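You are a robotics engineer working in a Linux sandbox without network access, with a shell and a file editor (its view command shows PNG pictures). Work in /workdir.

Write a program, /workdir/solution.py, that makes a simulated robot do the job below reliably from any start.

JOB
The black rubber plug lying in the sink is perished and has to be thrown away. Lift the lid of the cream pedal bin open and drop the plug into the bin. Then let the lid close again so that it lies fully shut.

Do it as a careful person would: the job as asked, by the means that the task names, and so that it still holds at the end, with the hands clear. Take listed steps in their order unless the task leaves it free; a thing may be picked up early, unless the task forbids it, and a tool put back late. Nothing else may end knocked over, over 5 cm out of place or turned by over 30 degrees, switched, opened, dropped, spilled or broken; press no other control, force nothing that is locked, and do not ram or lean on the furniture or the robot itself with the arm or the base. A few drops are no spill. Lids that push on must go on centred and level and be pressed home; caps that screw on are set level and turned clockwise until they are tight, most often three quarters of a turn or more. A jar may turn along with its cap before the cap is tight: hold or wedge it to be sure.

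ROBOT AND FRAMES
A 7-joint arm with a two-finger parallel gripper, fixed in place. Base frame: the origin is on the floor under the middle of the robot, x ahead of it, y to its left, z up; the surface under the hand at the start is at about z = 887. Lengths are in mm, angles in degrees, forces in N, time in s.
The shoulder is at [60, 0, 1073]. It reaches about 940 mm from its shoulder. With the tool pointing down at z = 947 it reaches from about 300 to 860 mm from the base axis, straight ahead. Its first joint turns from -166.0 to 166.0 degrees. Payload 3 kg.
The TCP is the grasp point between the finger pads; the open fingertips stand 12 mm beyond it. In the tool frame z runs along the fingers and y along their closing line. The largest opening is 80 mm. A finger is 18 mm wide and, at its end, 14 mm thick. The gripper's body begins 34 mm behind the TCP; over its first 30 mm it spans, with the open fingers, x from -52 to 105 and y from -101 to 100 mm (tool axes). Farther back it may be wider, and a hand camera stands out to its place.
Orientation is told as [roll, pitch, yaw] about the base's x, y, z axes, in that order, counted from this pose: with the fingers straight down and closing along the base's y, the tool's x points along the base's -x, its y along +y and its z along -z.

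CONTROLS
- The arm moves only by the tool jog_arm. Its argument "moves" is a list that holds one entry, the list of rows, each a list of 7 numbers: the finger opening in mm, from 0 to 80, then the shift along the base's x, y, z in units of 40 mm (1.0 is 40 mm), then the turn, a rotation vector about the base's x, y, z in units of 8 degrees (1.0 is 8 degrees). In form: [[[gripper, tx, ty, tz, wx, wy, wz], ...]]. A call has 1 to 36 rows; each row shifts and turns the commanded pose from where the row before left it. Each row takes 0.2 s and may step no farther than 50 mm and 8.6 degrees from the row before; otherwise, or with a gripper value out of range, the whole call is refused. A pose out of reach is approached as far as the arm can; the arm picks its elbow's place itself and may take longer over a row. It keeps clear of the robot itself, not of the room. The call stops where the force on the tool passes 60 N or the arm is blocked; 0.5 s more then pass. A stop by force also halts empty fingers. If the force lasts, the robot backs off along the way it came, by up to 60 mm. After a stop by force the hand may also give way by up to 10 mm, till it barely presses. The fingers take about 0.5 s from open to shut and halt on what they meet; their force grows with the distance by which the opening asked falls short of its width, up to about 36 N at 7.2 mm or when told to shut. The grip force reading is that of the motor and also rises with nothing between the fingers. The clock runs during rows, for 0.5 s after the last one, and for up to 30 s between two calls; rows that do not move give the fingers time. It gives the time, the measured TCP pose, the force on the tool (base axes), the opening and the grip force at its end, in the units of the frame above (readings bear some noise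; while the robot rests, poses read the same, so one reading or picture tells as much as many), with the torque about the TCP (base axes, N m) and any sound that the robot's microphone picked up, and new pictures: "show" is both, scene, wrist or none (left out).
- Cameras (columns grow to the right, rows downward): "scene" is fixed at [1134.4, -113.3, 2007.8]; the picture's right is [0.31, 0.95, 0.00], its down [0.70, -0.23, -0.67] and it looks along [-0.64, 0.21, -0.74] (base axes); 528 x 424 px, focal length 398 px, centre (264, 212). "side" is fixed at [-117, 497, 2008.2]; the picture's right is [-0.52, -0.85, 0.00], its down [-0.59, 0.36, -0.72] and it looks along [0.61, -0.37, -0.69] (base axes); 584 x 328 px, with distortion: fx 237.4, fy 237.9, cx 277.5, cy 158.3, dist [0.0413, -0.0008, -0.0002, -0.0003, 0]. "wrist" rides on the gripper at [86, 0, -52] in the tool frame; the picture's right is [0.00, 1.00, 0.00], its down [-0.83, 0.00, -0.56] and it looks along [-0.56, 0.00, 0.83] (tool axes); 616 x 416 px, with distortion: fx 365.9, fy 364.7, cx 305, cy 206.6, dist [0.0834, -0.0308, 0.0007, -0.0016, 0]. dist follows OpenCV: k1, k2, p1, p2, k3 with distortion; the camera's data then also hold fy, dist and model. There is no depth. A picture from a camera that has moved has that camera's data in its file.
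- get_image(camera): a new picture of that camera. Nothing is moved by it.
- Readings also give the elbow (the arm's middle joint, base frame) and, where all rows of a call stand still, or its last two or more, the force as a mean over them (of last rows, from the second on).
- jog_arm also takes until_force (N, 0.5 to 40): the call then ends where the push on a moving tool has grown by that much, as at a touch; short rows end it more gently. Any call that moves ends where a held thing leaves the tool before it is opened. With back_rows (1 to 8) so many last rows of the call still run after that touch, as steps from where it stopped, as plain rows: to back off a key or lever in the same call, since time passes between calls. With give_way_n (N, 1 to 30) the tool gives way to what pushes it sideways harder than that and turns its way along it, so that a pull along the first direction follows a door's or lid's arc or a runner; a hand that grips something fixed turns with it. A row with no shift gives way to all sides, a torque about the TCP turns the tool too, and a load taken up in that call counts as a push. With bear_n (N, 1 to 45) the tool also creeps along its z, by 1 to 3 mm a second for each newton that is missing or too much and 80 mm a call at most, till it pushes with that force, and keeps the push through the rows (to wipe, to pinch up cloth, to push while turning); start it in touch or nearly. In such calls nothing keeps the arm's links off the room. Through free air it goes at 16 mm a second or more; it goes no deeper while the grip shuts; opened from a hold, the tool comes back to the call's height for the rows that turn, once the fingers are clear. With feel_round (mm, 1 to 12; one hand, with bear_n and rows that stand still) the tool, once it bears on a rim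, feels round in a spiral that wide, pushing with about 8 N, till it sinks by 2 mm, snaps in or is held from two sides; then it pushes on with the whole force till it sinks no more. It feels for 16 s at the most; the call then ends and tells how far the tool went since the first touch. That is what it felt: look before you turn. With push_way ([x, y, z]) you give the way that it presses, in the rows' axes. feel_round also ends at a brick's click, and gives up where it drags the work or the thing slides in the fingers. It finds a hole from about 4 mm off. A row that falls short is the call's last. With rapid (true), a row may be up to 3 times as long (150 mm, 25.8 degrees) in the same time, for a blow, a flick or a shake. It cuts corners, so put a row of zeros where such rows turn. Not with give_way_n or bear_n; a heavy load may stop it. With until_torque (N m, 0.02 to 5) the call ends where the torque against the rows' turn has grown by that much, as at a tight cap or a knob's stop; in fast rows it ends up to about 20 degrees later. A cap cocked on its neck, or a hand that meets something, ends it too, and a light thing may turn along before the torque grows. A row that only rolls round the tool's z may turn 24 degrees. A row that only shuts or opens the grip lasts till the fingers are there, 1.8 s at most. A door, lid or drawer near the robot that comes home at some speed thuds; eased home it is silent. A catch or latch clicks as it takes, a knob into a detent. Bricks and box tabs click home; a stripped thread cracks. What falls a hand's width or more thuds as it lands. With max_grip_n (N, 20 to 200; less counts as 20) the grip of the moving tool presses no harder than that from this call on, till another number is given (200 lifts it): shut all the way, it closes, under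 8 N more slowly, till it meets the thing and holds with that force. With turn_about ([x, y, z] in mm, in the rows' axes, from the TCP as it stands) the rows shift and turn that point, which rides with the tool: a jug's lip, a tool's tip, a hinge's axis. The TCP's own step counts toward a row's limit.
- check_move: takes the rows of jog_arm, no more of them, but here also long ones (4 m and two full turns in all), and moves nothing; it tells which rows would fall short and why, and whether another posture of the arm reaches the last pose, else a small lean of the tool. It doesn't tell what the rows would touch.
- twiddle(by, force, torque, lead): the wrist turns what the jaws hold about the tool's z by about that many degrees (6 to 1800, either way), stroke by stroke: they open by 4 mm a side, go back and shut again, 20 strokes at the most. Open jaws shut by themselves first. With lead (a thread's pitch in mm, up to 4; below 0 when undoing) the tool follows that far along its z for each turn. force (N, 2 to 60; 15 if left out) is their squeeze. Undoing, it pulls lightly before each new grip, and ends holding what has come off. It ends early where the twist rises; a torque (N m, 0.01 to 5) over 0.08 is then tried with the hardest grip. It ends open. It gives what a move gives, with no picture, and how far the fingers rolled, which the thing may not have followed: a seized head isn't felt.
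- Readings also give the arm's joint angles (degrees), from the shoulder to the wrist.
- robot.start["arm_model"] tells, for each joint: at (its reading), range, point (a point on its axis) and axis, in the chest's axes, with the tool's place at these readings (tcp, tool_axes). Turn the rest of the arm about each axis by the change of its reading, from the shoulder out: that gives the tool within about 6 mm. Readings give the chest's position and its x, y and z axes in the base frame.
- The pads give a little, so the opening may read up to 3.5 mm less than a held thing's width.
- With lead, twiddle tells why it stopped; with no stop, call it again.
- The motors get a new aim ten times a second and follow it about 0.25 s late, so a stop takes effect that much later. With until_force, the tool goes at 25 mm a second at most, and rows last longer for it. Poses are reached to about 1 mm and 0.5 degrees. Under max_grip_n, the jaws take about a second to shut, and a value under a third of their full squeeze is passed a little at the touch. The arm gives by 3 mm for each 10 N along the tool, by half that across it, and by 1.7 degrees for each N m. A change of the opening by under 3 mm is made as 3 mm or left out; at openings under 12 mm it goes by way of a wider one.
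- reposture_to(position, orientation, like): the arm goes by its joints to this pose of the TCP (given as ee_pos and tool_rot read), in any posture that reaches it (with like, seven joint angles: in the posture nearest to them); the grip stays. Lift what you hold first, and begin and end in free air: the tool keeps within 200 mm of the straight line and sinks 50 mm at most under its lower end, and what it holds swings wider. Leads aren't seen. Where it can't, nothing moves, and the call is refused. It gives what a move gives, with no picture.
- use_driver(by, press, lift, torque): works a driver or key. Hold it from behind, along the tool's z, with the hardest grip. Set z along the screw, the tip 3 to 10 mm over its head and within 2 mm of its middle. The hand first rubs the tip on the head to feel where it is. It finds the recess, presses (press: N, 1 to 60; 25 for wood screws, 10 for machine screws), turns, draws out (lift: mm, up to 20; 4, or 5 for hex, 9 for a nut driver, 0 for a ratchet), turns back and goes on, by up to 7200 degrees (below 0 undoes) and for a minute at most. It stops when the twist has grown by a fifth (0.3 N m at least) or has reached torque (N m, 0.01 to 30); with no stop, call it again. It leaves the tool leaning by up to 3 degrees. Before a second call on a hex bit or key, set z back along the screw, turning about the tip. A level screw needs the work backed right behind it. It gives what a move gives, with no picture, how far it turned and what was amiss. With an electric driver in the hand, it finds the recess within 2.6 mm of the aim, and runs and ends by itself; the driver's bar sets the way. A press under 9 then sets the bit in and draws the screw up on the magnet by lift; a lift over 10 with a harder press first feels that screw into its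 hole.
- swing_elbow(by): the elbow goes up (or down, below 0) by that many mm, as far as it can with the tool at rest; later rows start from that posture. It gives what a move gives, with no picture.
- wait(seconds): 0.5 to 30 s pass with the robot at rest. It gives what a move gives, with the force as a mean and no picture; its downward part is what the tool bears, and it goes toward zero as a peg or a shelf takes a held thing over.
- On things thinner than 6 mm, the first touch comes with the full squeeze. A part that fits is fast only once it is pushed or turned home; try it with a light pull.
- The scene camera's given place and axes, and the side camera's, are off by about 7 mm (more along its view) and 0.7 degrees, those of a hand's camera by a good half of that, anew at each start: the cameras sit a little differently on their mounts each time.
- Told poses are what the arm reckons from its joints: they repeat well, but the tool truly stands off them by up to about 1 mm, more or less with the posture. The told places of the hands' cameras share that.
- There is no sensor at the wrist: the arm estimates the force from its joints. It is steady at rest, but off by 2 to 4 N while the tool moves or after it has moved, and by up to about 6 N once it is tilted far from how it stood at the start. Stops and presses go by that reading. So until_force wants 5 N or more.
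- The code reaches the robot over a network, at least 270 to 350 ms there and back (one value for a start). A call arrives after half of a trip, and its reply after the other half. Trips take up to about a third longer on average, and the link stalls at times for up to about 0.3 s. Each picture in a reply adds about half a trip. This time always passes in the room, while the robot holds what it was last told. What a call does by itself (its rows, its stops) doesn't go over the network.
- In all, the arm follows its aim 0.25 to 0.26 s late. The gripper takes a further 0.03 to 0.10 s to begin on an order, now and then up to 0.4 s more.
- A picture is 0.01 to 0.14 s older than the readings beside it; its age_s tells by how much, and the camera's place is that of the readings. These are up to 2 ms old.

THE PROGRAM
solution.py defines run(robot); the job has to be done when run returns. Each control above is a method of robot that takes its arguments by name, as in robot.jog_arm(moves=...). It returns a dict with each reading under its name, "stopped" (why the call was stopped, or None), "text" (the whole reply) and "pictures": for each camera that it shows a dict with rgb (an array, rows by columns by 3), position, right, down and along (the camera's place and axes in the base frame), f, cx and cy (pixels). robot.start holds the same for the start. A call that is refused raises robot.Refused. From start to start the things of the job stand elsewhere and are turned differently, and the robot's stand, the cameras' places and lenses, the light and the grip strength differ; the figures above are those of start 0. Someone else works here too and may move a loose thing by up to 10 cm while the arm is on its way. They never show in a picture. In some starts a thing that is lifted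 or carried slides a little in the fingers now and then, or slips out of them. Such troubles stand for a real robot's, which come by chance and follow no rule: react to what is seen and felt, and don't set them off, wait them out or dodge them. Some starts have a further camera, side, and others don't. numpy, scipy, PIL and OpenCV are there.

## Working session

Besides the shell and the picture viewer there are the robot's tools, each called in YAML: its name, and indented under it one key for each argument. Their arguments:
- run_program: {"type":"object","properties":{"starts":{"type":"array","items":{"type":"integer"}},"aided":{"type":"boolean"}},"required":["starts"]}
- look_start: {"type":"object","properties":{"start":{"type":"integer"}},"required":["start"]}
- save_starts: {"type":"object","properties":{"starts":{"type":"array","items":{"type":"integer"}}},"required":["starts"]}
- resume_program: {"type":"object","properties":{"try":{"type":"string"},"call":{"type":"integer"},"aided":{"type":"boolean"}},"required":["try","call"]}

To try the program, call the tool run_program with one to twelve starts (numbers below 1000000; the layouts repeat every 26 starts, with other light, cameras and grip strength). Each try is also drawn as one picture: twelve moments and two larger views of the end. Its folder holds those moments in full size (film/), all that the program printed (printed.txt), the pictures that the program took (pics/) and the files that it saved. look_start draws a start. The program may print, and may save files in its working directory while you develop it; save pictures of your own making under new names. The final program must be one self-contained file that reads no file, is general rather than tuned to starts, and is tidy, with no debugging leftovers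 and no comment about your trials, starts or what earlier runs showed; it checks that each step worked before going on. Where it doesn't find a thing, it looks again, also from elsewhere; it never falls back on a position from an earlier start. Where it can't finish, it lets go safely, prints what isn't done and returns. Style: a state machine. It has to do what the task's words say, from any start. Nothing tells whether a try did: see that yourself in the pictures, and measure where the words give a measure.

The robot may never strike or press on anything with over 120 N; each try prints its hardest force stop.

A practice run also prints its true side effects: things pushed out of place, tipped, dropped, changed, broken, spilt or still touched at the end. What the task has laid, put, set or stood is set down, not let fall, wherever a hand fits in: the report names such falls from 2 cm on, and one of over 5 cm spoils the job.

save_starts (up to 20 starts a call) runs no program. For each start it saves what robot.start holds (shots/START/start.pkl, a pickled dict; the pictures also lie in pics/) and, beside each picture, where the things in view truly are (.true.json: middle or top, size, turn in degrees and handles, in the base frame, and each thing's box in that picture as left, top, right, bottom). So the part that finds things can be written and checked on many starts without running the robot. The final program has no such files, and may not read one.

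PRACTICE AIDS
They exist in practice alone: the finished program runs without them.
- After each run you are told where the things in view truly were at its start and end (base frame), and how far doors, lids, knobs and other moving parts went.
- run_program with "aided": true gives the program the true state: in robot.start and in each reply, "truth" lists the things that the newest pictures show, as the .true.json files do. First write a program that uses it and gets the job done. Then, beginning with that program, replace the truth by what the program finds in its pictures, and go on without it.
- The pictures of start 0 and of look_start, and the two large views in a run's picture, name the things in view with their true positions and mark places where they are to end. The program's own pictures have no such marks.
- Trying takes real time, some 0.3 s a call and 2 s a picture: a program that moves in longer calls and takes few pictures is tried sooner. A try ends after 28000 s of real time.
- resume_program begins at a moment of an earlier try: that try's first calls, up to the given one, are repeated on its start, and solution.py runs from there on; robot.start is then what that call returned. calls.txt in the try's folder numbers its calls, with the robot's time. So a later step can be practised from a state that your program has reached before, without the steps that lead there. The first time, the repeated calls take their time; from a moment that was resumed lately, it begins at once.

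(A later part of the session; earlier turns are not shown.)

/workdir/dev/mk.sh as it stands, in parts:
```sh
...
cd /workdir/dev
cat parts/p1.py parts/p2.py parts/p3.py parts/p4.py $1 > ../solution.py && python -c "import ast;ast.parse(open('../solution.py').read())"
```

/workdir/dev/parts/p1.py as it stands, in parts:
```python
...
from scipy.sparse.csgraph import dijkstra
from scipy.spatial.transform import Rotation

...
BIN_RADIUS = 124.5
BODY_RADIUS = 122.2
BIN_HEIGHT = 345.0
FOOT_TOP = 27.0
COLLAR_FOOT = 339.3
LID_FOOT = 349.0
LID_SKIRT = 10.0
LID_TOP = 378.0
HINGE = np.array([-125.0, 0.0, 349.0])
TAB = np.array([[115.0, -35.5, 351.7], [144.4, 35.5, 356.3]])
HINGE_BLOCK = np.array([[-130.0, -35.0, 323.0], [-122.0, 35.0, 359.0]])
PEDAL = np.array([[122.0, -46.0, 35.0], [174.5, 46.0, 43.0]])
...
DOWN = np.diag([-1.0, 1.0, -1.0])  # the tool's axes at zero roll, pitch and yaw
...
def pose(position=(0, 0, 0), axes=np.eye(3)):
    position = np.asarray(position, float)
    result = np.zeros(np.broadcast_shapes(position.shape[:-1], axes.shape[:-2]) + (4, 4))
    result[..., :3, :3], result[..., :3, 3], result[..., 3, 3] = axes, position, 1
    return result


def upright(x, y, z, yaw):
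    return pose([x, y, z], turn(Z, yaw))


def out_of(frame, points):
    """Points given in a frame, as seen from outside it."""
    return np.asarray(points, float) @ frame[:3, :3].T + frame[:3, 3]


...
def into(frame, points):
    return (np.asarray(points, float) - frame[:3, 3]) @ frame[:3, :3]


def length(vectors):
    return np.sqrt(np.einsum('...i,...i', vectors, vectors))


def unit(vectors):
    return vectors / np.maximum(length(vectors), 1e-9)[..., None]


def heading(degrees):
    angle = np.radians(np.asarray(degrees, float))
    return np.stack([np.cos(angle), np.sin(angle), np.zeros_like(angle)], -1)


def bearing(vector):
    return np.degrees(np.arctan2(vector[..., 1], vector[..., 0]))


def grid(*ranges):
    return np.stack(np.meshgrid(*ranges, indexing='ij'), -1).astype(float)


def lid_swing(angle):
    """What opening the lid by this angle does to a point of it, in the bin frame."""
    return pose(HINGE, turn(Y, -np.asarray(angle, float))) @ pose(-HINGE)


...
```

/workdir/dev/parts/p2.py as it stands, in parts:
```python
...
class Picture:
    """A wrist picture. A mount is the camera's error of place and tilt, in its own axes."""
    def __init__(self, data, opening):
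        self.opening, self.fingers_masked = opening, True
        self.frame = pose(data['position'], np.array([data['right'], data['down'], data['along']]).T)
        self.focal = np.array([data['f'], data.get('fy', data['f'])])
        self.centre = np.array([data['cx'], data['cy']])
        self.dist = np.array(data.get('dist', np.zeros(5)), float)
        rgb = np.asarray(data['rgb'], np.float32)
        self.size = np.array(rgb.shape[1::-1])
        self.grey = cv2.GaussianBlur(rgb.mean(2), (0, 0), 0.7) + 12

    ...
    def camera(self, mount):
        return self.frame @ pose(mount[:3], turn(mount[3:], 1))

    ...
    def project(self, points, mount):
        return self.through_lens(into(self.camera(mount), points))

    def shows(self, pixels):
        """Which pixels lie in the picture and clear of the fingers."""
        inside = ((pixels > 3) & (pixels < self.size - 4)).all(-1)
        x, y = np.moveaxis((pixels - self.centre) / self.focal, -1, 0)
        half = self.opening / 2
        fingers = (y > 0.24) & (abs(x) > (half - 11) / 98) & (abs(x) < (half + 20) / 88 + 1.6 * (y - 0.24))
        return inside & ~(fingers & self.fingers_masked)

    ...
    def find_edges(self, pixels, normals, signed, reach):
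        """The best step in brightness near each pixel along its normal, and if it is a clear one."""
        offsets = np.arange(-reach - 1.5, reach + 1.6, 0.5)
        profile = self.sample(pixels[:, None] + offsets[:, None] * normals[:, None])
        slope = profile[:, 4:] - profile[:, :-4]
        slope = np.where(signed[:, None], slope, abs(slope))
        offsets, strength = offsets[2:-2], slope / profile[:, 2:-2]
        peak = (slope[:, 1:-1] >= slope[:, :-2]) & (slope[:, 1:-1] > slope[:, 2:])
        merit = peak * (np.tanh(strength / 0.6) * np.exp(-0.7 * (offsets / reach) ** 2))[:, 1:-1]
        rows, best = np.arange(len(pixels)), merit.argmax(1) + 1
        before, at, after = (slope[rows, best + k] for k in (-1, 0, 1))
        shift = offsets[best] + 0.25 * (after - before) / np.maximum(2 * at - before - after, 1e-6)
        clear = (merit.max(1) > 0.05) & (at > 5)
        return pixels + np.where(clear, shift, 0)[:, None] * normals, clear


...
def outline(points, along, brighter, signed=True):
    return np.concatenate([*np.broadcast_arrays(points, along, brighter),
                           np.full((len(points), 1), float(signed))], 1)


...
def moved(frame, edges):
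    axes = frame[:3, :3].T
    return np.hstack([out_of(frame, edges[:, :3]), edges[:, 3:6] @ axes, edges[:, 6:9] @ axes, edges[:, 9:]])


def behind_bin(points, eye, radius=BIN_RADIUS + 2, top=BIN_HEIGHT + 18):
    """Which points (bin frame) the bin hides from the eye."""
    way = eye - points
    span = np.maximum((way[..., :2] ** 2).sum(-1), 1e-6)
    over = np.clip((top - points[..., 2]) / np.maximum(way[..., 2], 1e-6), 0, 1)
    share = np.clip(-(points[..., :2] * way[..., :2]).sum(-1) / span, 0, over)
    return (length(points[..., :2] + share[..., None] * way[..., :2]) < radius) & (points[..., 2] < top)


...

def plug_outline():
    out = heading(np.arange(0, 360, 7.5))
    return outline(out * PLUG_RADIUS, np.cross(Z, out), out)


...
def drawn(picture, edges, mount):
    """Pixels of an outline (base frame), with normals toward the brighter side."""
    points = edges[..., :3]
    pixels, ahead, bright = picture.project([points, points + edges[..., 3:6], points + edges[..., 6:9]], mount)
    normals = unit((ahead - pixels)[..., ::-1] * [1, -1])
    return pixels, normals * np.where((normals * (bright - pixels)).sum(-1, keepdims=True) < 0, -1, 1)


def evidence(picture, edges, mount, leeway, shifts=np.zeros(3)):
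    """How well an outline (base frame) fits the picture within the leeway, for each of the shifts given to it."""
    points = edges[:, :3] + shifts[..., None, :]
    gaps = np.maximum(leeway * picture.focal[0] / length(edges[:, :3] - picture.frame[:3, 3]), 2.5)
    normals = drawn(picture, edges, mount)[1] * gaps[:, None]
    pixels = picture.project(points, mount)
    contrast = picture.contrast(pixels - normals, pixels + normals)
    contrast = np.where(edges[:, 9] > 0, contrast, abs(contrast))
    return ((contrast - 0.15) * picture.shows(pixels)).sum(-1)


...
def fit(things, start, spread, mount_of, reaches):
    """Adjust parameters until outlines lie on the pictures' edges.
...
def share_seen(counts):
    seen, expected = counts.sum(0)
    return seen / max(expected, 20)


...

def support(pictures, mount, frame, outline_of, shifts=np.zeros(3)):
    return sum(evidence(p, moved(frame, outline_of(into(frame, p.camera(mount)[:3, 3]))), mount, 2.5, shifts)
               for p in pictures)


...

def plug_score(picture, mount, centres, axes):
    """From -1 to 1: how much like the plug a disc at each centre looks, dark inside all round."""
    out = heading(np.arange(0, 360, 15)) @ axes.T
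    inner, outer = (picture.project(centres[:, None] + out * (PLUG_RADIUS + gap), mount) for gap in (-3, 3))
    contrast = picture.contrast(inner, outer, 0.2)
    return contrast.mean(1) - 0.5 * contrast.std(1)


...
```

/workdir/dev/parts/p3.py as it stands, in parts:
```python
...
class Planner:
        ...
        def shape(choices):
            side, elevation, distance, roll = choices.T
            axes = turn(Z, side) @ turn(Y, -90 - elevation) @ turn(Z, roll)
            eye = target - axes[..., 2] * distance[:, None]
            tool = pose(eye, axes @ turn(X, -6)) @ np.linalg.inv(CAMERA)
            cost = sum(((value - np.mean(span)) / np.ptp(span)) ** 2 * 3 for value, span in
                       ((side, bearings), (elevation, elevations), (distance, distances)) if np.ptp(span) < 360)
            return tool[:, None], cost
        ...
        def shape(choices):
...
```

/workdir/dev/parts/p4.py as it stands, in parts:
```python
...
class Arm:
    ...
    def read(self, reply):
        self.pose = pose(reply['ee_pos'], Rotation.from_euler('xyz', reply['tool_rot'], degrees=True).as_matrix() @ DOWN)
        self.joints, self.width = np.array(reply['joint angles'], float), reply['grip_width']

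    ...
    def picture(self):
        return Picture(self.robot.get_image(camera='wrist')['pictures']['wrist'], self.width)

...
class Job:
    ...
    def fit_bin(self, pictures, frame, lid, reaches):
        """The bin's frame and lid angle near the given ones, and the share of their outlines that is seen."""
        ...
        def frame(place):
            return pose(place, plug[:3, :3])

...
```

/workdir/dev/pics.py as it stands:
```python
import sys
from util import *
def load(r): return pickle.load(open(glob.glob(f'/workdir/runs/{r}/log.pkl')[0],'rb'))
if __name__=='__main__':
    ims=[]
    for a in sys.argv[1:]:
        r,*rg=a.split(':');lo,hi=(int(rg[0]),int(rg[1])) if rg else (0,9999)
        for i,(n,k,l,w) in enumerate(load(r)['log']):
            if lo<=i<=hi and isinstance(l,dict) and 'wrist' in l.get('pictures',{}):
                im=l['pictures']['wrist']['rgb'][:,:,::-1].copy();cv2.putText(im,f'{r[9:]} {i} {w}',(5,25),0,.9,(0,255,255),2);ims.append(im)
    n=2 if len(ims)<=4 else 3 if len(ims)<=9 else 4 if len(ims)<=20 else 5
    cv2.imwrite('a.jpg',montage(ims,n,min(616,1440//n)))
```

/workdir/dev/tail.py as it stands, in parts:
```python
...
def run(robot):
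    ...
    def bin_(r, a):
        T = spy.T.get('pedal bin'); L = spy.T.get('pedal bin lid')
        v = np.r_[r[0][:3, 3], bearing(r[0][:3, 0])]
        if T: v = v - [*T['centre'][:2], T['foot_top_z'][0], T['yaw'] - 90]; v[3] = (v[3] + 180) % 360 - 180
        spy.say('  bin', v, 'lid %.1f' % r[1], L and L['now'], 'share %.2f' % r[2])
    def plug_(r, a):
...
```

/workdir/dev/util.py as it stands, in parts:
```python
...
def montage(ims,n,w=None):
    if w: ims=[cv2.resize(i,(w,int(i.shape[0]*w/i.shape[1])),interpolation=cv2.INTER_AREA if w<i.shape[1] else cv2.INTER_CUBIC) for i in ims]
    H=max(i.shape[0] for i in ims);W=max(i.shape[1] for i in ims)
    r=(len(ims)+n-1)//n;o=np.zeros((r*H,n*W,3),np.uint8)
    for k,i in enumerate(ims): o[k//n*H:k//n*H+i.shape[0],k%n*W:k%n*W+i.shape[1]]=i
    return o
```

run_program:
  starts: [0,19,2,13]
  aided: true

```text
start 0: the program ran to its end; ended at 248 s after 124 calls; force stops 0; side effects: right bowl plug on the floor; picture: runs/010_start0/film.png
truly, at the start (base frame, mm): pedal bin lid middle [669.0, 101.0, 1250.0], turned to -0.0 degrees (shut 0.0, open 94.0); sink plug middle [467.0, 497.0, 661.0], turned 59.0 degrees; pedal bin middle [668.0, 100.0, 1059.0], turned 178.0 degrees
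truly, at the end (base frame, mm): pedal bin lid middle [663.0, -47.0, 1360.0], turned to 94.0 degrees (shut 0.0, open 94.0); sink plug middle [1021.0, -125.0, 14.0], turned -14.0 degrees; pedal bin middle [668.0, 100.0, 1059.0], turned 178.0 degrees; water heat dial middle [378.0, 667.0, 1682.0], turned to 70.0 degrees (shut 0.0, open 210.0)
truly, parts that move: pedal bin lid turns from 0 (shut) to 94 (open) degrees: -0 at the start, -0 to 94 on the way, 94 at the end; pedal turns from 0 (shut) to 6 (open) degrees: -0 at the start, -0 to -0 on the way, -0 at the end; extractor switch turns from -10 (shut) to 10 (open) degrees: -10 at the start, -10 to -10 on the way, -10 at the end; mixer spout turns from -45 (shut) to 45 (open) degrees: 19 at the start, 19 to 19 on the way, 19 at the end; mixer head turns from -60 (shut) to 60 (open) degrees: -60 at the start, -60 to -60 on the way, -60 at the end; mixer lever turns from 0 (shut) to 28 (open) degrees: -0 at the start, -0 to -0 on the way, -0 at the end; water heat dial turns from 0 (shut) to 210 (open) degrees: 70 at the start, 70 to 70 on the way, 70 at the end
PICK_PLUG: the plug isn't where it was
PICK_PLUG: the plug isn't where it was
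DROP_PLUG: the bin or its lid isn't where it was expected
FIND_BIN: no bin is seen standing by the sink
OPEN_LID: the bin or its lid isn't where it was expected
OPEN_LID: the bin or its lid isn't where it was expected
DROP_PLUG: the bin or its lid isn't where it was expected
DROP_PLUG: the bin or its lid isn't where it was expected
OPEN_LID: the bin or its lid isn't where it was expected
DROP_PLUG: the bin or its lid isn't where it was expected
DROP_PLUG: the bin or its lid isn't where it was expected
DROP_PLUG: the bin or its lid isn't where it was expected
giving up

start 19: the program ran to its end; ended at 167 s after 88 calls; force stops 0; side effects: right bowl plug on the floor; picture: runs/010_start19/film.png
truly, at the start (base frame, mm): pedal bin lid middle [542.0, -414.0, 1257.0], turned to -0.0 degrees (shut 0.0, open 94.0); sink plug middle [730.0, 24.0, 668.0], turned 164.0 degrees; pedal bin middle [543.0, -414.0, 1066.0], turned -106.0 degrees
truly, at the end (base frame, mm): pedal bin lid middle [668.0, -451.0, 1370.0], turned to 85.9 degrees (shut 0.0, open 94.0); sink plug middle [375.0, -1558.0, 21.0], turned 85.0 degrees; pedal bin middle [543.0, -414.0, 1066.0], turned -106.0 degrees; extractor switch middle [573.0, -657.0, 1470.0], turned to -10.0 degrees (shut -10.0, open 10.0)
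truly, parts that move: pedal bin lid turns from 0 (shut) to 94 (open) degrees: -0 at the start, -0 to 85.9 on the way, 85.9 at the end; pedal turns from 0 (shut) to 6 (open) degrees: -0 at the start, -0 to -0 on the way, -0 at the end; extractor switch turns from -10 (shut) to 10 (open) degrees: -10 at the start, -10 to -10 on the way, -10 at the end; water heat dial turns from 0 (shut) to 210 (open) degrees: 70 at the start, 70 to 70 on the way, 70 at the end; water heater switch turns from -10 (shut) to 10 (open) degrees: 10 at the start, 10 to 10 on the way, 10 at the end; mixer spout turns from -45 (shut) to 45 (open) degrees: 19 at the start, 19 to 19 on the way, 19 at the end; mixer head turns from -60 (shut) to 60 (open) degrees: -60 at the start, -60 to -60 on the way, -60 at the end; mixer lever turns from 0 (shut) to 28 (open) degrees: -0 at the start, -0 to -0 on the way, -0 at the end
DROP_PLUG: the bin or its lid isn't where it was expected
DROP_PLUG: the bin or its lid isn't where it was expected
DROP_PLUG: the bin or its lid isn't where it was expected
DROP_PLUG: the bin or its lid isn't where it was expected
OPEN_LID: the bin or its lid isn't where it was expected
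OPEN_LID: the bin or its lid isn't where it was expected
DROP_PLUG: the bin or its lid isn't where it was expected
DROP_PLUG: the bin or its lid isn't where it was expected
giving up

start 2: the program ran to its end; ended at 140 s after 75 calls; force stops 0; side effects: right bowl plug on the floor; picture: runs/010_start2/film.png
truly, at the start (base frame, mm): pedal bin lid middle [439.0, 350.0, 1251.0], turned to -0.0 degrees (shut 0.0, open 94.0); sink plug middle [81.0, 602.0, 662.0], turned -41.0 degrees; pedal bin middle [440.0, 350.0, 1060.0], turned -49.0 degrees
truly, at the end (base frame, mm): pedal bin lid middle [536.0, 435.0, 1364.0], turned to 85.0 degrees (shut 0.0, open 94.0); sink plug middle [1380.0, -91.0, 17.0], turned 76.0 degrees; pedal bin middle [440.0, 350.0, 1060.0], turned -49.0 degrees
truly, parts that move: pedal bin lid turns from 0 (shut) to 94 (open) degrees: -0 at the start, -0 to 85 on the way, 85 at the end; pedal turns from 0 (shut) to 6 (open) degrees: -0 at the start, -0 to -0 on the way, -0 at the end; extractor switch turns from -10 (shut) to 10 (open) degrees: -10 at the start, -10 to -10 on the way, -10 at the end; water heat dial turns from 0 (shut) to 210 (open) degrees: 70 at the start, 70 to 70 on the way, 70 at the end; mixer spout turns from -45 (shut) to 45 (open) degrees: 19 at the start, 19 to 19 on the way, 19 at the end; mixer lever turns from 0 (shut) to 28 (open) degrees: -0 at the start, -0 to -0 on the way, -0 at the end; mixer head turns from -60 (shut) to 60 (open) degrees: -60 at the start, -60 to -60 on the way, -60 at the end
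DROP_PLUG: the bin or its lid isn't where it was expected
OPEN_LID: the bin or its lid isn't where it was expected
DROP_PLUG: the bin or its lid isn't where it was expected
DROP_PLUG: the bin or its lid isn't where it was expected
DROP_PLUG: the bin or its lid isn't where it was expected
DROP_PLUG: the bin or its lid isn't where it was expected
DROP_PLUG: the bin or its lid isn't where it was expected
giving up

start 13: the program ran to its end; ended at 173 s after 90 calls; force stops 0; side effects: none; picture: runs/010_start13/film.png
truly, at the start (base frame, mm): pedal bin lid middle [570.0, -22.0, 1246.0], turned to -0.0 degrees (shut 0.0, open 94.0); sink plug middle [629.0, 337.0, 658.0], turned -61.0 degrees; pedal bin middle [570.0, -23.0, 1056.0], turned -176.0 degrees; extractor switch middle [885.0, -92.0, 1459.0], turned to -10.0 degrees (shut -10.0, open 10.0); pedal middle [560.0, 127.0, 922.0], turned to -0.0 degrees (shut 0.0, open 6.0)
truly, at the end (base frame, mm): pedal bin lid middle [571.0, -22.0, 1246.0], turned to -0.0 degrees (shut 0.0, open 94.0); pedal bin middle [571.0, -23.0, 1056.0], turned -176.0 degrees
truly, parts that move: pedal bin lid turns from 0 (shut) to 94 (open) degrees: -0 at the start, -0 to 85.4 on the way, -0 at the end; extractor switch turns from -10 (shut) to 10 (open) degrees: -10 at the start, -10 to -10 on the way, -10 at the end; pedal turns from 0 (shut) to 6 (open) degrees: -0 at the start, -0 to -0 on the way, -0 at the end
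DROP_PLUG: the bin or its lid isn't where it was expected
DROP_PLUG: the bin or its lid isn't where it was expected
giving up
```

```bash
cd /workdir/dev && cat > carry.py <<'E'
from pics import *
exec(''.join(open(f'parts/p{i}.py').read() for i in (1,2,3,4)))
np.set_printoptions(precision=0,suppress=True,linewidth=220)
def tp(l): return pose(l['ee_pos'],Rotation.from_euler('xyz',l['tool_rot'],degrees=True).as_matrix()@DOWN)
if __name__=='__main__':
  for a in sys.argv[1:]:
    r,*rg=a.split(':');print(r);L=load(r)['log']
    i0=int(rg[1]) if len(rg)>1 else next(i for i,(n,k,l,w) in enumerate(L) if n=='jog_arm' and k['moves'][0][0][0]==0)
    for i,(n,k,l,w) in enumerate(L):
        if i0<=i<i0+int(rg[0]) and isinstance(l,dict):
            T=[t for t in l.get('truth') or [] if 'plug' in t['name']]
            if 'ee_pos' in l: P=tp(l);print(i,n[:3],w,l['time'],P[:3,3],'tilt %.0f'%np.degrees(np.arccos(-P[2,2])),l['grip_width'],l['grip_force'],T and into(P,T[0]['centre']))
E
python carry.py 010_start2:22 010_start13:14; grep -h EXTRA ../runs/010_*/notes.txt | cut -c1-200; python pics.py 010_start2:30:60 010_start13:38:90
```

```text
010_start2
37 jog pick_plug 73.6 [ 80. 601. 674.] tilt 39 18.2 38.3 [-8.  1.  7.]
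38 jog pick_plug 77.8 [119. 618. 975.] tilt 39 18.2 37.5 [-8.  1.  8.]
39 rep drop_plug 80.5 [ 222.  576. 1206.] tilt 25 18.2 37.6 [-8.  0.  8.]
40 rep drop_plug 82.1 [ 293.  433. 1417.] tilt 14 18.2 37.9 [-8.  1.  8.]
41 rep drop_plug 83.4 [ 438.  341. 1380.] tilt 2 18.2 38.4 [-7.  1.  8.]
43 rep find_bin 86.4 [ 344.  277. 1477.] tilt 15 17.8 38.2 [-8.  1.  8.]
44 rep find_bin 88.2 [ 242.  192. 1537.] tilt 28 17.8 37.4 [-7.  1.  9.]
46 jog open_lid 94.7 [ 243.  192. 1537.] tilt 28 36.0 0.1 [  452. -1149.   894.]
47 rep open_lid 96.6 [ 329.  315. 1454.] tilt 19 36.0 0.0 [-468. -409. 1712.]
48 rep open_lid 98.5 [ 296.  450. 1374.] tilt 51 36.0 0.1 [-632.  295. 1680.]
49 rep open_lid 100.4 [ 375.  520. 1244.] tilt 90 36.0 0.0 [-598. 1194. 1052.]
51 rep find_bin 102.8 [ 182.  478. 1367.] tilt 60 36.0 0.0 [-693.  363. 1723.]
53 rep drop_plug 105.9 [ 334.  426. 1348.] tilt 33 36.0 0.1 [-612. -383. 1617.]
54 rep drop_plug 107.6 [ 441.  346. 1379.] tilt 0 36.0 0.1 [-434. -937. 1364.]
56 rep find_bin 109.8 [ 362.  273. 1475.] tilt 12 36.0 0.0 [-210. -971. 1519.]
57 rep find_bin 111.4 [ 269.  187. 1539.] tilt 23 36.0 0.1 [  41. -943. 1654.]
010_start13
35 jog pick_plug 74.7 [628. 336. 668.] tilt 28 18.1 37.7 [-4. -1.  9.]
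36 jog pick_plug 78.9 [639. 373. 975.] tilt 28 18.1 38.2 [-5. -1. 10.]
37 rep drop_plug 81.0 [ 667.  201. 1280.] tilt 25 18.1 38.6 [-4.  0. 10.]
38 rep drop_plug 82.5 [ 628.   80. 1326.] tilt 16 18.1 37.9 [-5.  0.  9.]
39 rep drop_plug 84.1 [ 559.  -10. 1369.] tilt 8 17.8 37.8 [-5.  0. 10.]
41 rep find_bin 86.5 [ 467.   89. 1422.] tilt 36 17.8 37.7 [-4. -0. 10.]
42 rep find_bin 88.1 [ 339.  165. 1472.] tilt 70 17.8 37.9 [-4.  0. 10.]
44 rep drop_plug 91.1 [ 468.   85. 1425.] tilt 35 17.8 38.8 [-4. -0.  9.]
45 rep drop_plug 92.7 [ 559.  -13. 1375.] tilt 9 17.8 38.1 [-4. -1.  9.]
47 rep find_bin 95.1 [ 472.   88. 1428.] tilt 33 17.8 37.8 [-4. -0. 10.]
48 rep find_bin 96.8 [ 349.  162. 1484.] tilt 64 17.8 37.8 [-4. -0. 10.]
66 t134 EXTRA jog_arm {'heard': 'thud, thud'} None
67 t136 EXTRA reposture_to {'heard': 'thud, thud, thud'} None
55 t106 EXTRA jog_arm {'heard': 'thud'} None
57 t116 EXTRA jog_arm {'heard': 'thud, thud, thud'} None
58 t118 EXTRA reposture_to {'heard': 'thud'} None
46 t95 EXTRA jog_arm {'heard': 'thud, thud, thud, thud'} None
47 t97 EXTRA reposture_to {'heard': 'thud, thud, thud, thud'} None
```

View /workdir/dev/a.jpg

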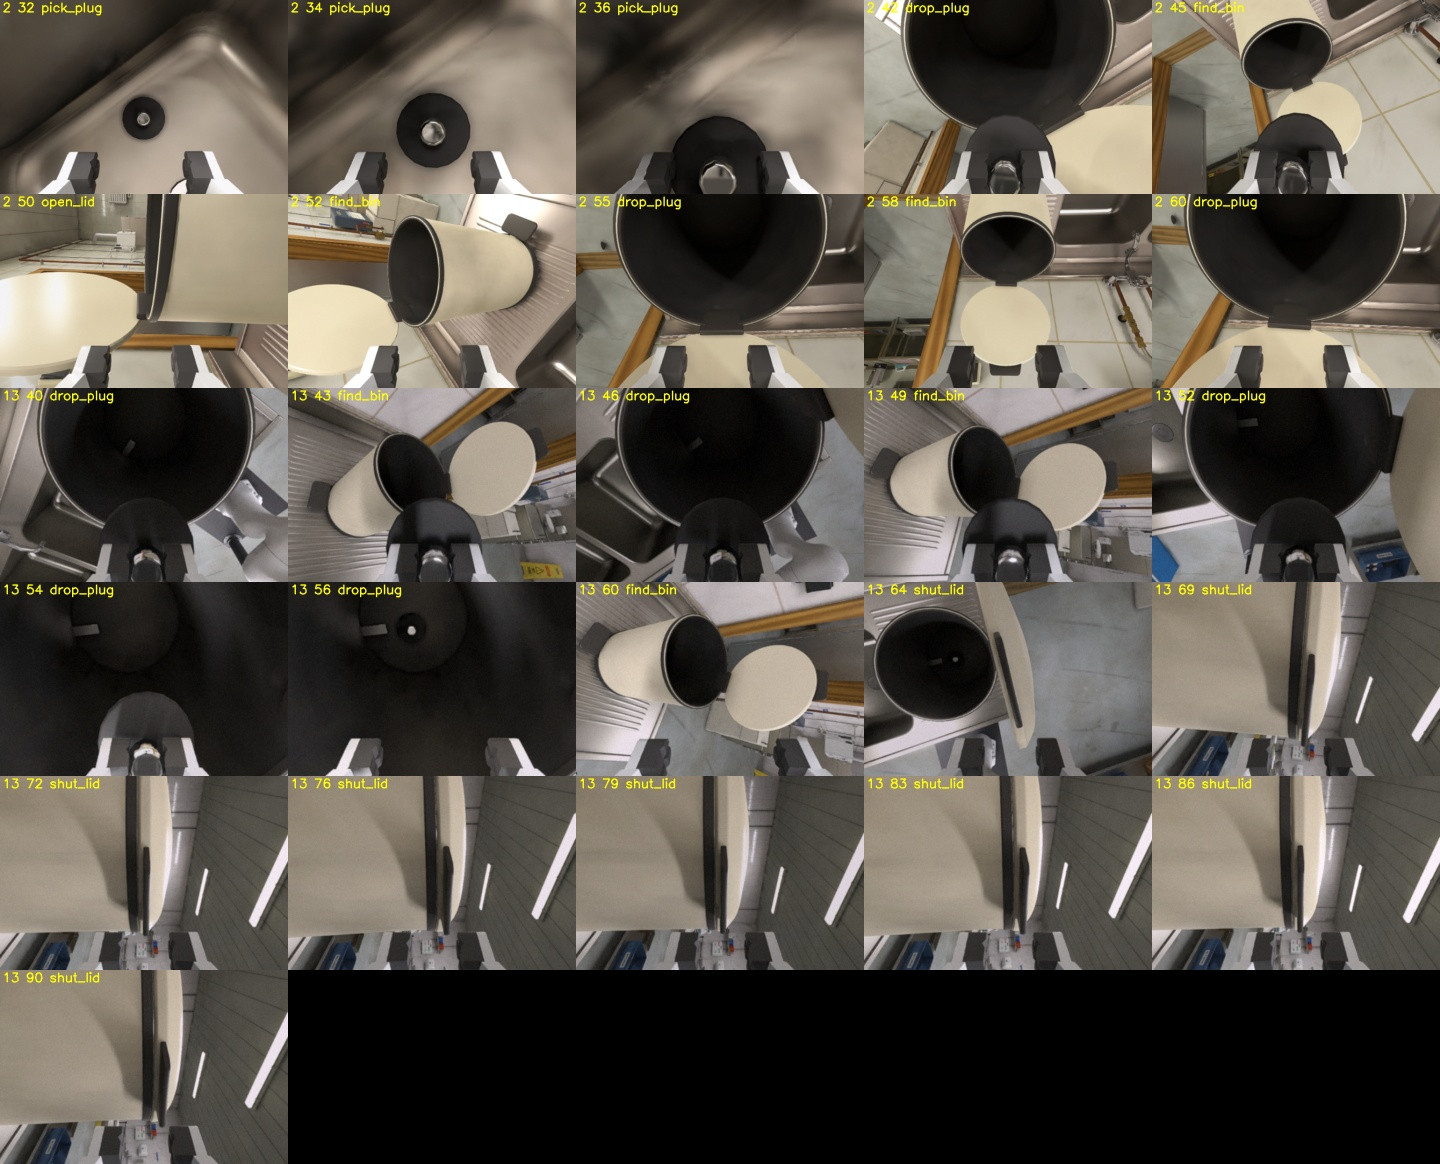

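```bash
cd /workdir/dev && python - <<'E'
from pics import *
L=load('009_start0')['log']
print([(i,l.get('time'),t['now']) for i,(n,k,l,w) in enumerate(L) if i>28 and i<123 and (i<38 or i%10==0) for t in l.get('truth') or [] if 'lid' in t['name']])
print(L[12][2]['truth'])
E
grep -E "bin \[|==" ../runs/010_start13/notes.txt | tail -32 | cut -c1-80
cat > over.py <<'E'
from carry import *
def truth_at(L,i):
    T={}
    for n,k,l,w in L[:i+1]:
        if isinstance(l,dict):
            for t in l.get('truth') or []: T[t['name']]=t
    return T
def pic_at(L,i):
    w=next(l['grip_width'] for n,k,l,_ in L[i::-1] if isinstance(l,dict) and 'grip_width' in l)
    return Picture(L[i][2]['pictures']['wrist'],w),L[i][2]['pictures']['wrist']['rgb'][:,:,::-1].copy()
def true_bin(T):
    b=T['pedal bin'];return upright(*b['centre'][:2],b['foot_top_z'][0],b['yaw']-90),T['pedal bin lid']['now']
def draw(im,p,m,f,lid,s=2):
    im=cv2.resize(im,None,fx=s,fy=s,interpolation=cv2.INTER_CUBIC);eye=p.camera(m)[:3,3]
    for fr,fn,c in ((f,bin_outline,(0,255,0)),(f@lid_swing(lid),lid_outline,(0,0,255))):
        for u in p.project(out_of(fr,fn(into(fr,eye),lid)[:,:3]),m): cv2.circle(im,tuple(int(x) for x in np.clip((u+.5)*s,-99,9999)),1,c,-1)
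    return im
class J(Job):
    def __init__(s,m): s.mount=m;s.room=None
if __name__=='__main__':
    ims=[]
    for a in sys.argv[1:]:
        r,i=a.split(':');D=load(r);L=D['log'];i=int(i);p,im=pic_at(L,i);f,lid=true_bin(truth_at(L,i))
        f2,l2,sh=J(D['mount']).fit_bin([p],f,lid,(16,8,4));print(a,np.round(into(f,f2[:3,3]),1).tolist(),lid,l2,sh)
        ims.append(draw(im,p,D['mount'],f2,l2)[:,250:970])
    cv2.imwrite('a.jpg',montage(ims,2))
E
python over.py 010_start13:69 010_start13:90 009_start0:16 009_start0:33
```

```text
[(29, 65.8, -0.0), (30, 73.2, 76.4), (31, 76.1, 85.7), (32, 78.3, 83.3), (33, None, 83.3), (34, 80.5, 83.3), (35, 82.0, 83.3), (36, 84.0, 83.3), (37, None, 83.3), (40, 91.4, 83.3), (50, 109.9, 83.3), (60, None, 83.3), (70, 149.4, 83.3), (80, 169.3, 83.3), (90, 189.2, 83.3), (100, None, 83.3), (110, 226.0, 83.3), (120, None, 83.3)]
[{'name': 'pedal bin lid', 'centre': [669.0, 101.0, 1250.0], 'handles': [[674.0, 237.0, 1238.0]], 'moves': 'turns', 'axis': [1.0, -0.04, 0.0], 'pivot': [664.0, -25.0, 1236.0], 'now': -0.0, 'shut_open': [0.0, 94.0]}, {'name': 'sink plug', 'centre': [467.0, 497.0, 661.0], 'size': [66.0, 66.0, 29.0], 'yaw': 59.0, 'tilt': 0, 'foot_top_z': [647.0, 676.0]}, {'name': 'pedal bin', 'centre': [668.0, 100.0, 1059.0], 'size': [250.0, 250.0, 345.0], 'yaw': 178.0, 'tilt': 0, 'foot_top_z': [887.0, 1232.0]}]
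46 t93   bin [ 3.4 -1.9 -5.4 -1.2] lid 84.1 85.4 share 0.15
46 t93 == find_bin
49 t97   bin [ 0.1  1.6 -0.5 -0.1] lid 85.5 85.4 share 0.77
49 t97   bin [ -0.7   1.7   1.6 106.6] lid 0.4 85.4 share 0.48
49 t97   bin [ 0.1  1.6 -0.4 -0.1] lid 85.5 85.4 share 0.76
49 t97 == drop_plug
52 t101   bin [ 3.  -0.5 -4.  -0.4] lid 83.7 85.4 share 0.45
52 t101   bin [ 3.  -0.5 -4.  -0.4] lid 83.8 85.4 share 0.45
57 t109 == find_bin
60 t112   bin [-0.7  1.5 -0.9 -0.2] lid 85.0 85.4 share 0.84
60 t112   bin [ -0.9   1.7   0.5 141.7] lid 84.9 85.4 share 0.34
60 t112   bin [-0.5  1.4 -1.1 -0.2] lid 85.1 85.4 share 0.84
60 t112 == shut_lid
64 t122   bin [ 2.8  0.8 -8.1  0.1] lid 85.6 85.4 share 0.39
64 t122   bin [ 3.   1.4 -8.5 -0. ] lid 85.7 85.4 share 0.45
69 t138   bin [ 5.3  5.2 -8.5 -2.6] lid -0.7 -0.0 share 0.51
69 t138   bin [  4.4   4.2 -10.9  -1.3] lid 2.1 -0.0 share 0.67
69 t138 == shut_lid
72 t142   bin [  3.9   3.8 -12.   -1.6] lid 2.3 -0.0 share 0.65
72 t142   bin [  4.    3.9 -11.9  -1.5] lid 2.3 -0.0 share 0.65
76 t149   bin [  4.8   5.1 -11.4  -3.5] lid -0.3 -0.0 share 0.41
76 t149   bin [  6.1   6.9 -13.   -0.4] lid 2.3 -0.0 share 0.75
76 t149 == shut_lid
79 t154   bin [  5.8   5.9 -13.   -1.2] lid 2.5 -0.0 share 0.65
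79 t154   bin [  5.8   5.8 -13.   -1.2] lid 2.5 -0.0 share 0.65
83 t161   bin [  6.2   6.6 -12.2  -2.5] lid -0.1 -0.0 share 0.39
83 t161   bin [  7.6   8.1 -13.4  -0. ] lid 2.3 -0.0 share 0.79
83 t161 == shut_lid
86 t165   bin [  7.3   7.5 -15.4  -0.7] lid 3.0 -0.0 share 0.70
86 t165   bin [  7.3   7.5 -15.5  -0.7] lid 3.0 -0.0 share 0.70
90 t172   bin [  7.1   7.  -14.7  -1.2] lid 0.5 -0.0 share 0.53
90 t172   bin [  8.2   8.  -15.2   0.6] lid 2.7 -0.0 share 0.79
010_start13:69 [-0.7, 0.2, -1.9] -0.0 0.23931938933056646 0.8214285714285714
010_start13:90 [2.0, -2.6, -2.1] -0.0 0.1360037978594934 0.8636363636363636
009_start0:16 [0.0, -2.9, -2.4] -0.0 0.29642756430385486 0.375
009_start0:33 [0.7, 5.9, 3.1] 83.3 83.70477009323072 0.325
```

View /workdir/dev/a.jpg

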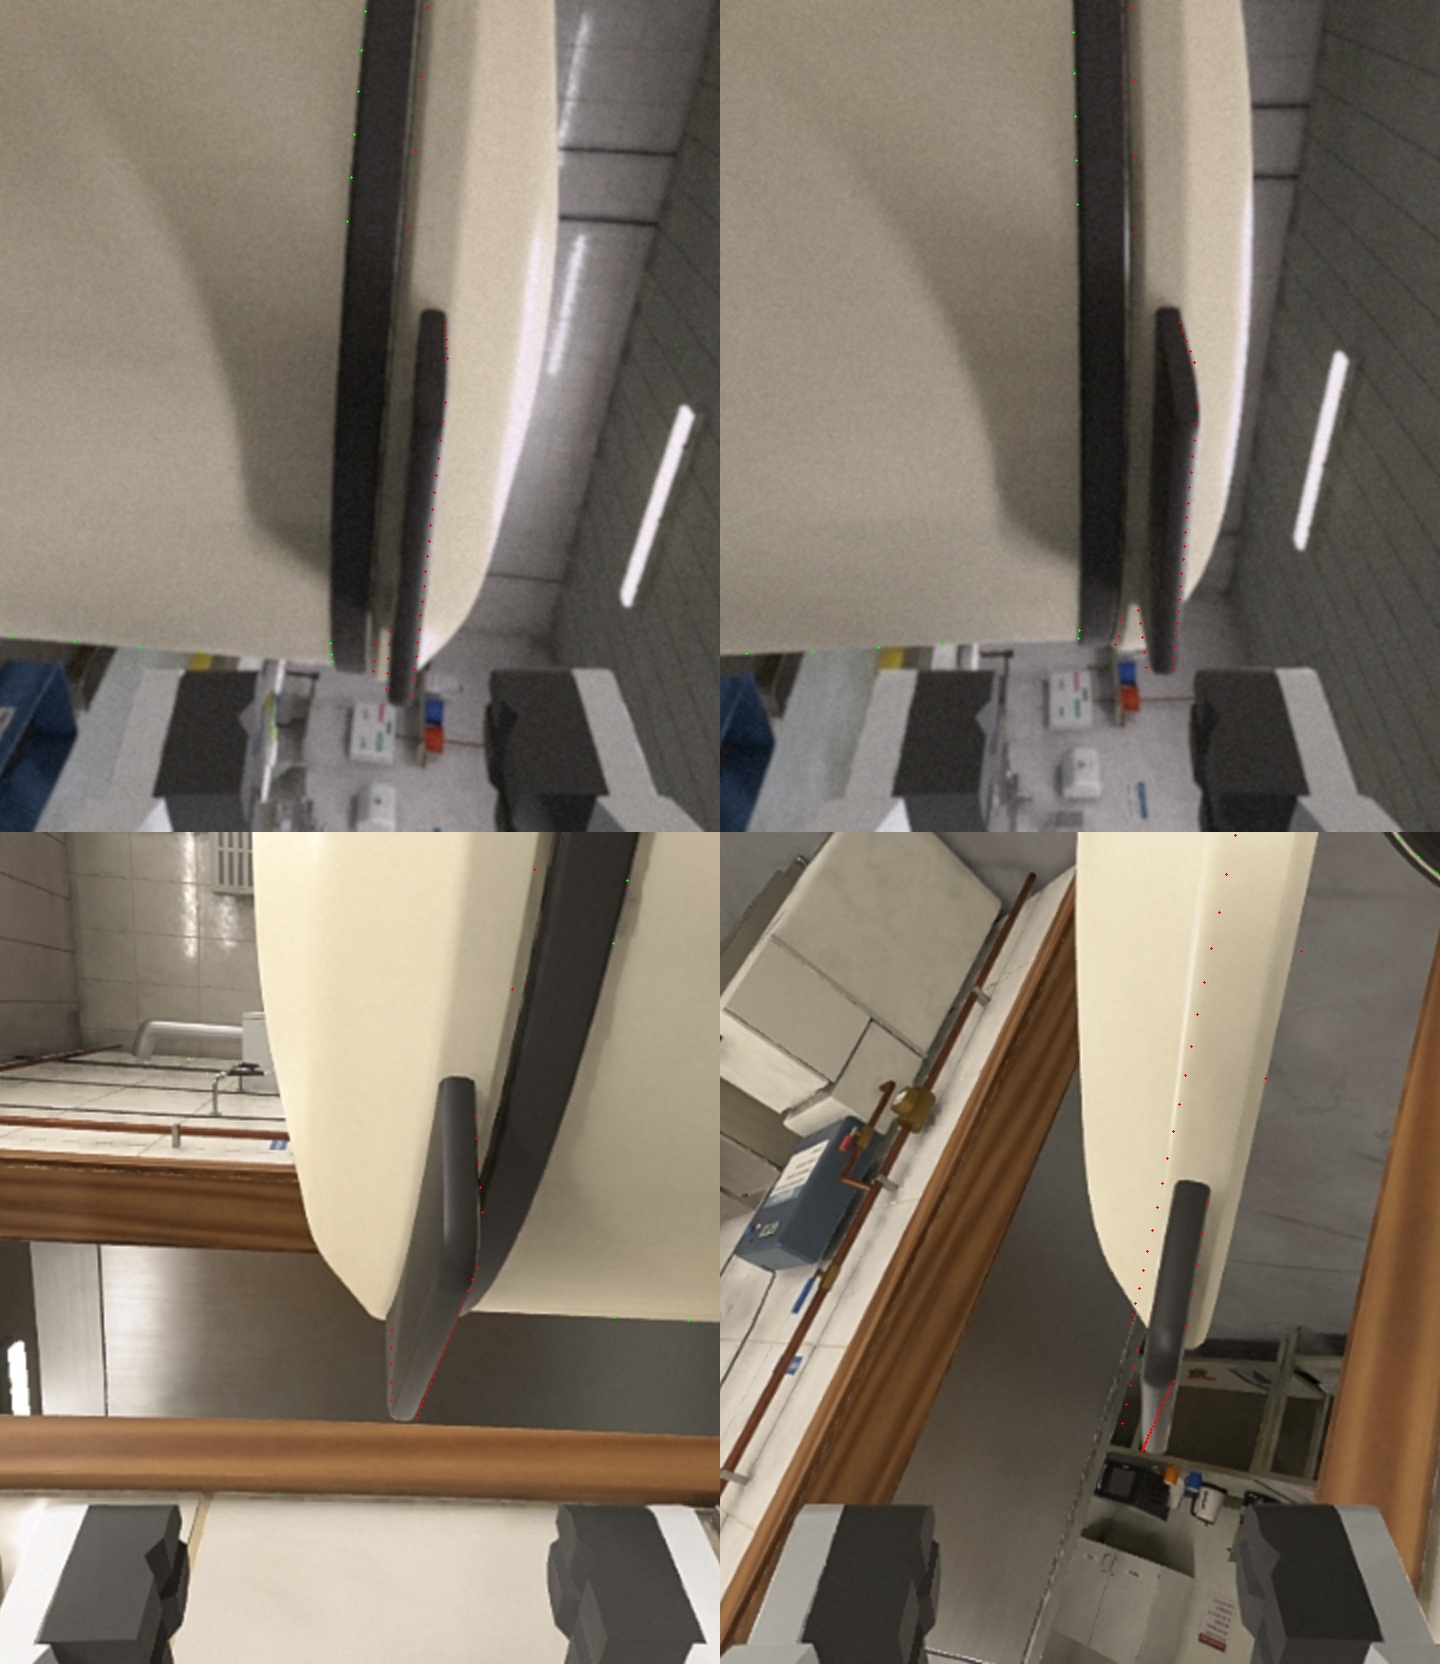

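```bash
cd /workdir/dev && cp -r parts parts_v1 && python - <<'E'
s=open('parts/p2.py').read()
a=s.index('def behind_bin(');b=s.index('def plug_outline(')
s=s[:a]+'''class Solid:
    """A convex part of the bin, black or cream, given by its corners in the bin frame."""

    def __init__(self, corners, black, on_lid=False, spacing=0.6):
        hull = ConvexHull(corners)
        self.corners, self.faces = corners[hull.vertices], np.unique(hull.equations.round(4), axis=0)
        self.black, self.on_lid, self.spacing = black, on_lid, np.radians(spacing)

    def silhouette(self, eye):
        normal = self.faces[(self.faces @ np.append(eye, 1)).argmax(), :3]
        rays = self.corners - eye
        flat = np.delete(rays / np.maximum(-rays @ normal, 1)[:, None], abs(normal).argmax(), 1)
        order = cv2.convexHull(np.ascontiguousarray(flat, np.float32), returnPoints=False).ravel()
        ring = self.corners[np.append(order, order[0])]
        swept = np.append(0, length(np.diff(unit(ring - eye), axis=0)).cumsum())
        places = np.interp(np.arange(self.spacing / 2, swept[-1], self.spacing), swept, np.arange(len(ring)))
        sides = np.diff(ring, axis=0)[places.astype(int)]
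        points = ring[places.astype(int)] + sides * (places % 1)[:, None]
        across = unit(np.cross(sides, points - eye))
        outward = across * np.sign((across * (points - self.corners.mean(0))).sum(1, keepdims=True))
        return outline(points, unit(sides), outward if self.black else -outward, self.black)

    def hides(self, points, eye):
        heights = points @ self.faces[:, :3].T + self.faces[:, 3] + 0.3
        climbs = (eye - points) @ self.faces[:, :3].T
        crossings = -heights / np.where(climbs == 0, 1e-9, climbs)
        return np.where(climbs < 0, crossings, 0).max(1, initial=0) < np.where(climbs < 0, 1, crossings).min(1, initial=1)


def lathed(*profile):
    return np.vstack([heading(np.arange(0, 360, 7.5)) * radius + Z * height for radius, height in profile])


def rounded(box, radius):
    """The corners of a box whose upright edges are rounded."""
    out = heading(np.arange(15, 360, 30))
    ring = np.where(out > 0, box[1] - radius, box[0] + radius) + out * radius / np.cos(np.radians(15))
    return np.vstack([ring * [1, 1, 0] + Z * height for height in box[:, 2]])


DRUM_PARTS = [Solid(lathed((BODY_RADIUS, FOOT_TOP), (BODY_RADIUS, COLLAR_FOOT + 1)), False, spacing=1.5),
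              Solid(lathed((BIN_RADIUS, COLLAR_FOOT), (BIN_RADIUS, BIN_HEIGHT)), True, spacing=1.0)]
DOME_PART = Solid(lathed(*LID_PROFILE), False, on_lid=True, spacing=1.0)
TAB_PART = Solid(rounded(TAB, 4), True, on_lid=True, spacing=0.3)
FITTINGS = [Solid(rounded(HINGE_BLOCK, 2), True), Solid(rounded(PEDAL, 6), True)]
BIN_PARTS = [*DRUM_PARTS, *FITTINGS, DOME_PART, TAB_PART]


def bin_outline(parts, eye, angle):
    """What the eye sees of these parts' silhouettes with the lid at this angle (bin frame)."""
    frames = {False: np.eye(4), True: lid_swing(angle)}
    edges = np.vstack([moved(frames[part.on_lid], part.silhouette(into(frames[part.on_lid], eye))) for part in parts])
    for part in BIN_PARTS:
        edges = edges[~part.hides(into(frames[part.on_lid], edges[:, :3]), into(frames[part.on_lid], eye))]
    return edges


'''+s[b:]
s=s.replace("cv2.GaussianBlur(rgb.mean(2), (0, 0), 0.7)","cv2.GaussianBlur(rgb[..., :2].mean(2), (0, 0), 0.7)")
s=s.replace('''        slope = np.where(signed[:, None], slope, abs(slope))
''','''        weight = np.where(slope > 0, 1, 0.5 * ~signed[:, None])
        slope = abs(slope)
''').replace("merit = peak * (np.tanh(strength / 0.6) * np.exp","merit = peak * (weight * np.tanh(strength / 0.6) * np.exp").replace("(merit.max(1) > 0.05)","(merit.max(1) > 0.03)")
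s=s.replace("contrast = np.where(edges[:, 9] > 0, contrast, abs(contrast))","contrast = np.where(edges[:, 9] > 0, contrast, np.maximum(contrast, np.minimum(-contrast, 0.7 + contrast)))")
a=s.index('def support(');b=s.index('def plug_score(')
s=s[:a]+'''def support(pictures, mount, frame, parts, angle, shifts=np.zeros(3)):
    """How well these parts of a bin that stands at the frame fit the pictures."""
    return sum(evidence(p, moved(frame, bin_outline(parts, into(frame, p.camera(mount)[:3, 3]), angle)), mount, 2.5, shifts)
               for p in pictures)


def search_bin(pictures, mount, sink, angle):
    """Rough frame of a bin that stands on the draining board with its lid at about this angle."""
    tiles = out_of(sink, grid(np.arange(-240, 241, 40), np.arange(-620, -219, 40), [0]).reshape(-1, 3))
    shifts = grid(np.arange(-18, 19, 4), np.arange(-18, 19, 4), [0]).reshape(-1, 3) @ sink[:3, :3].T
    parts = DRUM_PARTS + [DOME_PART] * (angle < 10)
    scores = np.array([support(pictures, mount, pose(tile), parts, 0, shifts) for tile in tiles])
    place = (tiles[:, None] + shifts).reshape(-1, 3)[scores.argmax()]
    place = fit([(p, pose, lambda eye: bin_outline(parts, eye, 0)) for p in pictures], place, [5, 5, 0.5],
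                lambda _: mount, (6,))[0]
    parts = [part for part in BIN_PARTS if part not in parts]
    return max((upright(*place, yaw) for yaw in range(0, 360, 2)),
               key=lambda frame: support(pictures, mount, frame, parts, angle))


def search_lid(pictures, mount, frame):
    """Rough angle of the lid."""
    return max(range(96), key=lambda angle: support(pictures, mount, frame, BIN_PARTS, angle))


'''+s[b:]
open('parts/p2.py','w').write(s)
s=open('parts/p1.py').read()
s=s.replace("from scipy.spatial.transform","from scipy.spatial import ConvexHull\nfrom scipy.spatial.transform")
s=s.replace("BIN_HEIGHT = 345.0","BIN_HEIGHT = 347.0").replace("LID_TOP = 378.0\n","LID_TOP = 378.0\nLID_PROFILE = [(BIN_RADIUS, LID_FOOT), (BIN_RADIUS, 360), (108, 369), (65, 375.5), (1, LID_TOP)]\n").replace("TAB = np.array([[115.0,","TAB = np.array([[116.0,")
open('parts/p1.py','w').write(s)
E
cat > dims.py <<'E'
from over import *
np.set_printoptions(precision=1,suppress=True,linewidth=220)
R={};ims=[]
names=['body','collar','hinge','pedal','dome','tab']
for r in sys.argv[1:]:
    D=load(r);L=D['log'];P=[]
    for i,(n,k,l,w) in enumerate(L):
        if n=='get_image' and 'plug' not in w.replace('drop_plug',''):
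            p,im=pic_at(L,i)
            if p.opening>22: P.append((p,im,truth_at(L,i)['pedal bin lid']['now'],w))
    P=P[:14];f,_=true_bin(truth_at(L,10));b=[*f[:3,3],bearing(f[:3,0])]
    th=[(p,lambda v:upright(*v[6:]),lambda e,a=a:bin_outline(BIN_PARTS,e,a)) for p,_,a,_ in P]
    v,c=fit(th,np.r_[D['mount'],b],[3,3,3,.3,.3,.3,.4,.4,.4,.3],lambda v:v[:6],(12,6,3))
    print(r,'mount',D['mount'],'->',v[:6]-D['mount'],'bin',v[6:]-b,'share %.2f'%share_seen(c))
    f=upright(*v[6:]);m=v[:6]
    for p,im,a,w in P:
        eye=into(f,p.camera(m)[:3,3])
        for nm,part in zip(names,BIN_PARTS):
            e=bin_outline([part],eye,a);px,nr=drawn(p,moved(f,e),m);fd,ok=p.find_edges(px,nr,e[:,9]>0,5);ok&=p.shows(px)
            d=((fd-px)*nr).sum(1)*into(p.camera(m),out_of(f,e[:,:3]))[:,2]/365
            e=moved(np.linalg.inv(lid_swing(a*part.on_lid)),e)
            R.setdefault(nm,[]).append(np.c_[e[:,:3],e[:,6:9],d][ok])
def rob(A,d):
    x=least_squares(lambda x:np.r_[A@x-d,.3*x],np.zeros(A.shape[1]),loss='cauchy',f_scale=.6).x;return x
for nm in names:
    E=np.vstack(R[nm]);P,N,d=E[:,:3],E[:,3:6],E[:,6];rad=(unit(P*[1,1,0])*N).sum(1)
    if nm in('body','collar','dome'):
        zs={'body':[FOOT_TOP,COLLAR_FOOT],'collar':[COLLAR_FOOT,BIN_HEIGHT],'dome':[z for _,z in LID_PROFILE]}[nm]
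        W=np.stack([np.interp(P[:,2],zs,w) for w in np.eye(len(zs))],1);x=rob(np.c_[W*rad[:,None],W*N[:,2:]],d);print(nm,len(d),zs,'dr',x[:len(zs)],'dz',x[len(zs):])
    else:
        B={'hinge':HINGE_BLOCK,'pedal':PEDAL,'tab':TAB}[nm];W=(P-B[0])/(B[1]-B[0]);x=rob(np.c_[(1-W)*N,W*N],d);print(nm,len(d),B.ravel()+x,x)
E
OMP_NUM_THREADS=1 python dims.py 009_start0 009_start19 010_start0 010_start2 010_start13 010_start19
```

```text
009_start0 mount [-1.2  0.   7.   0.2  0.1 -0.1] -> [-0.5 -0.5  1.5  0.1  0.2 -0.1] bin [ 0.6  0.2 -1.1 -0.1] share 0.69
009_start19 mount [-2.1 -4.4  0.6  0.3 -0.2 -0.1] -> [ 1.1  1.1  0.5  0.   0.1 -0.1] bin [-1.4  1.   0.7 -0.7] share 0.73
010_start0 mount [-1.2  0.   7.   0.2  0.  -0.1] -> [-1.5  1.1  1.6  0.1  0.3 -0.2] bin [ 1.9  0.7 -0.7  0.3] share 0.69
010_start2 mount [ 1.5 -0.4 -2.3  0.1 -0.2  0.3] -> [-1.2 -1.5 -0.4 -0.5  0.5 -0.1] bin [-0.7 -0.3 -2.   0.2] share 0.73
010_start13 mount [-1.8 -2.2  1.3 -0.1 -0.1  0.2] -> [-0.5  0.9  2.2 -0.1  0.3  0.1] bin [ 0.4  0.4 -1.1 -0.6] share 0.61
010_start19 mount [-2.1 -4.4  0.6  0.2 -0.1 -0.1] -> [-1.2 -0.9 -0.6 -0.2  0.3 -0. ] bin [-1.  -0.4 -1.6 -0.7] share 0.67
body 1261 [27.0, 339.3] dr [0.  0.2] dz [-0.4  0. ]
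collar 2940 [339.3, 347.0] dr [-0.9  0. ] dz [-0.6 -0.8]
hinge 171 [-125.2  -35.   322.4 -119.1   35.5  359.6] [ 4.8 -0.  -0.6  2.9  0.5  0.6]
pedal 784 [123.8 -47.2  37.4 175.   47.3  42.6] [ 1.8 -1.2  2.4  0.5  1.3 -0.4]
dome 2558 [349.0, 360, 369, 375.5, 378.0] dr [-0.2  0.2 -2.3  0.   0. ] dz [-0.5 -1.3  5.1  0.   0. ]
tab 3017 [112.7 -35.  352.  144.2  35.6 356.4] [-3.3  0.5  0.3 -0.2  0.1  0.1]
```

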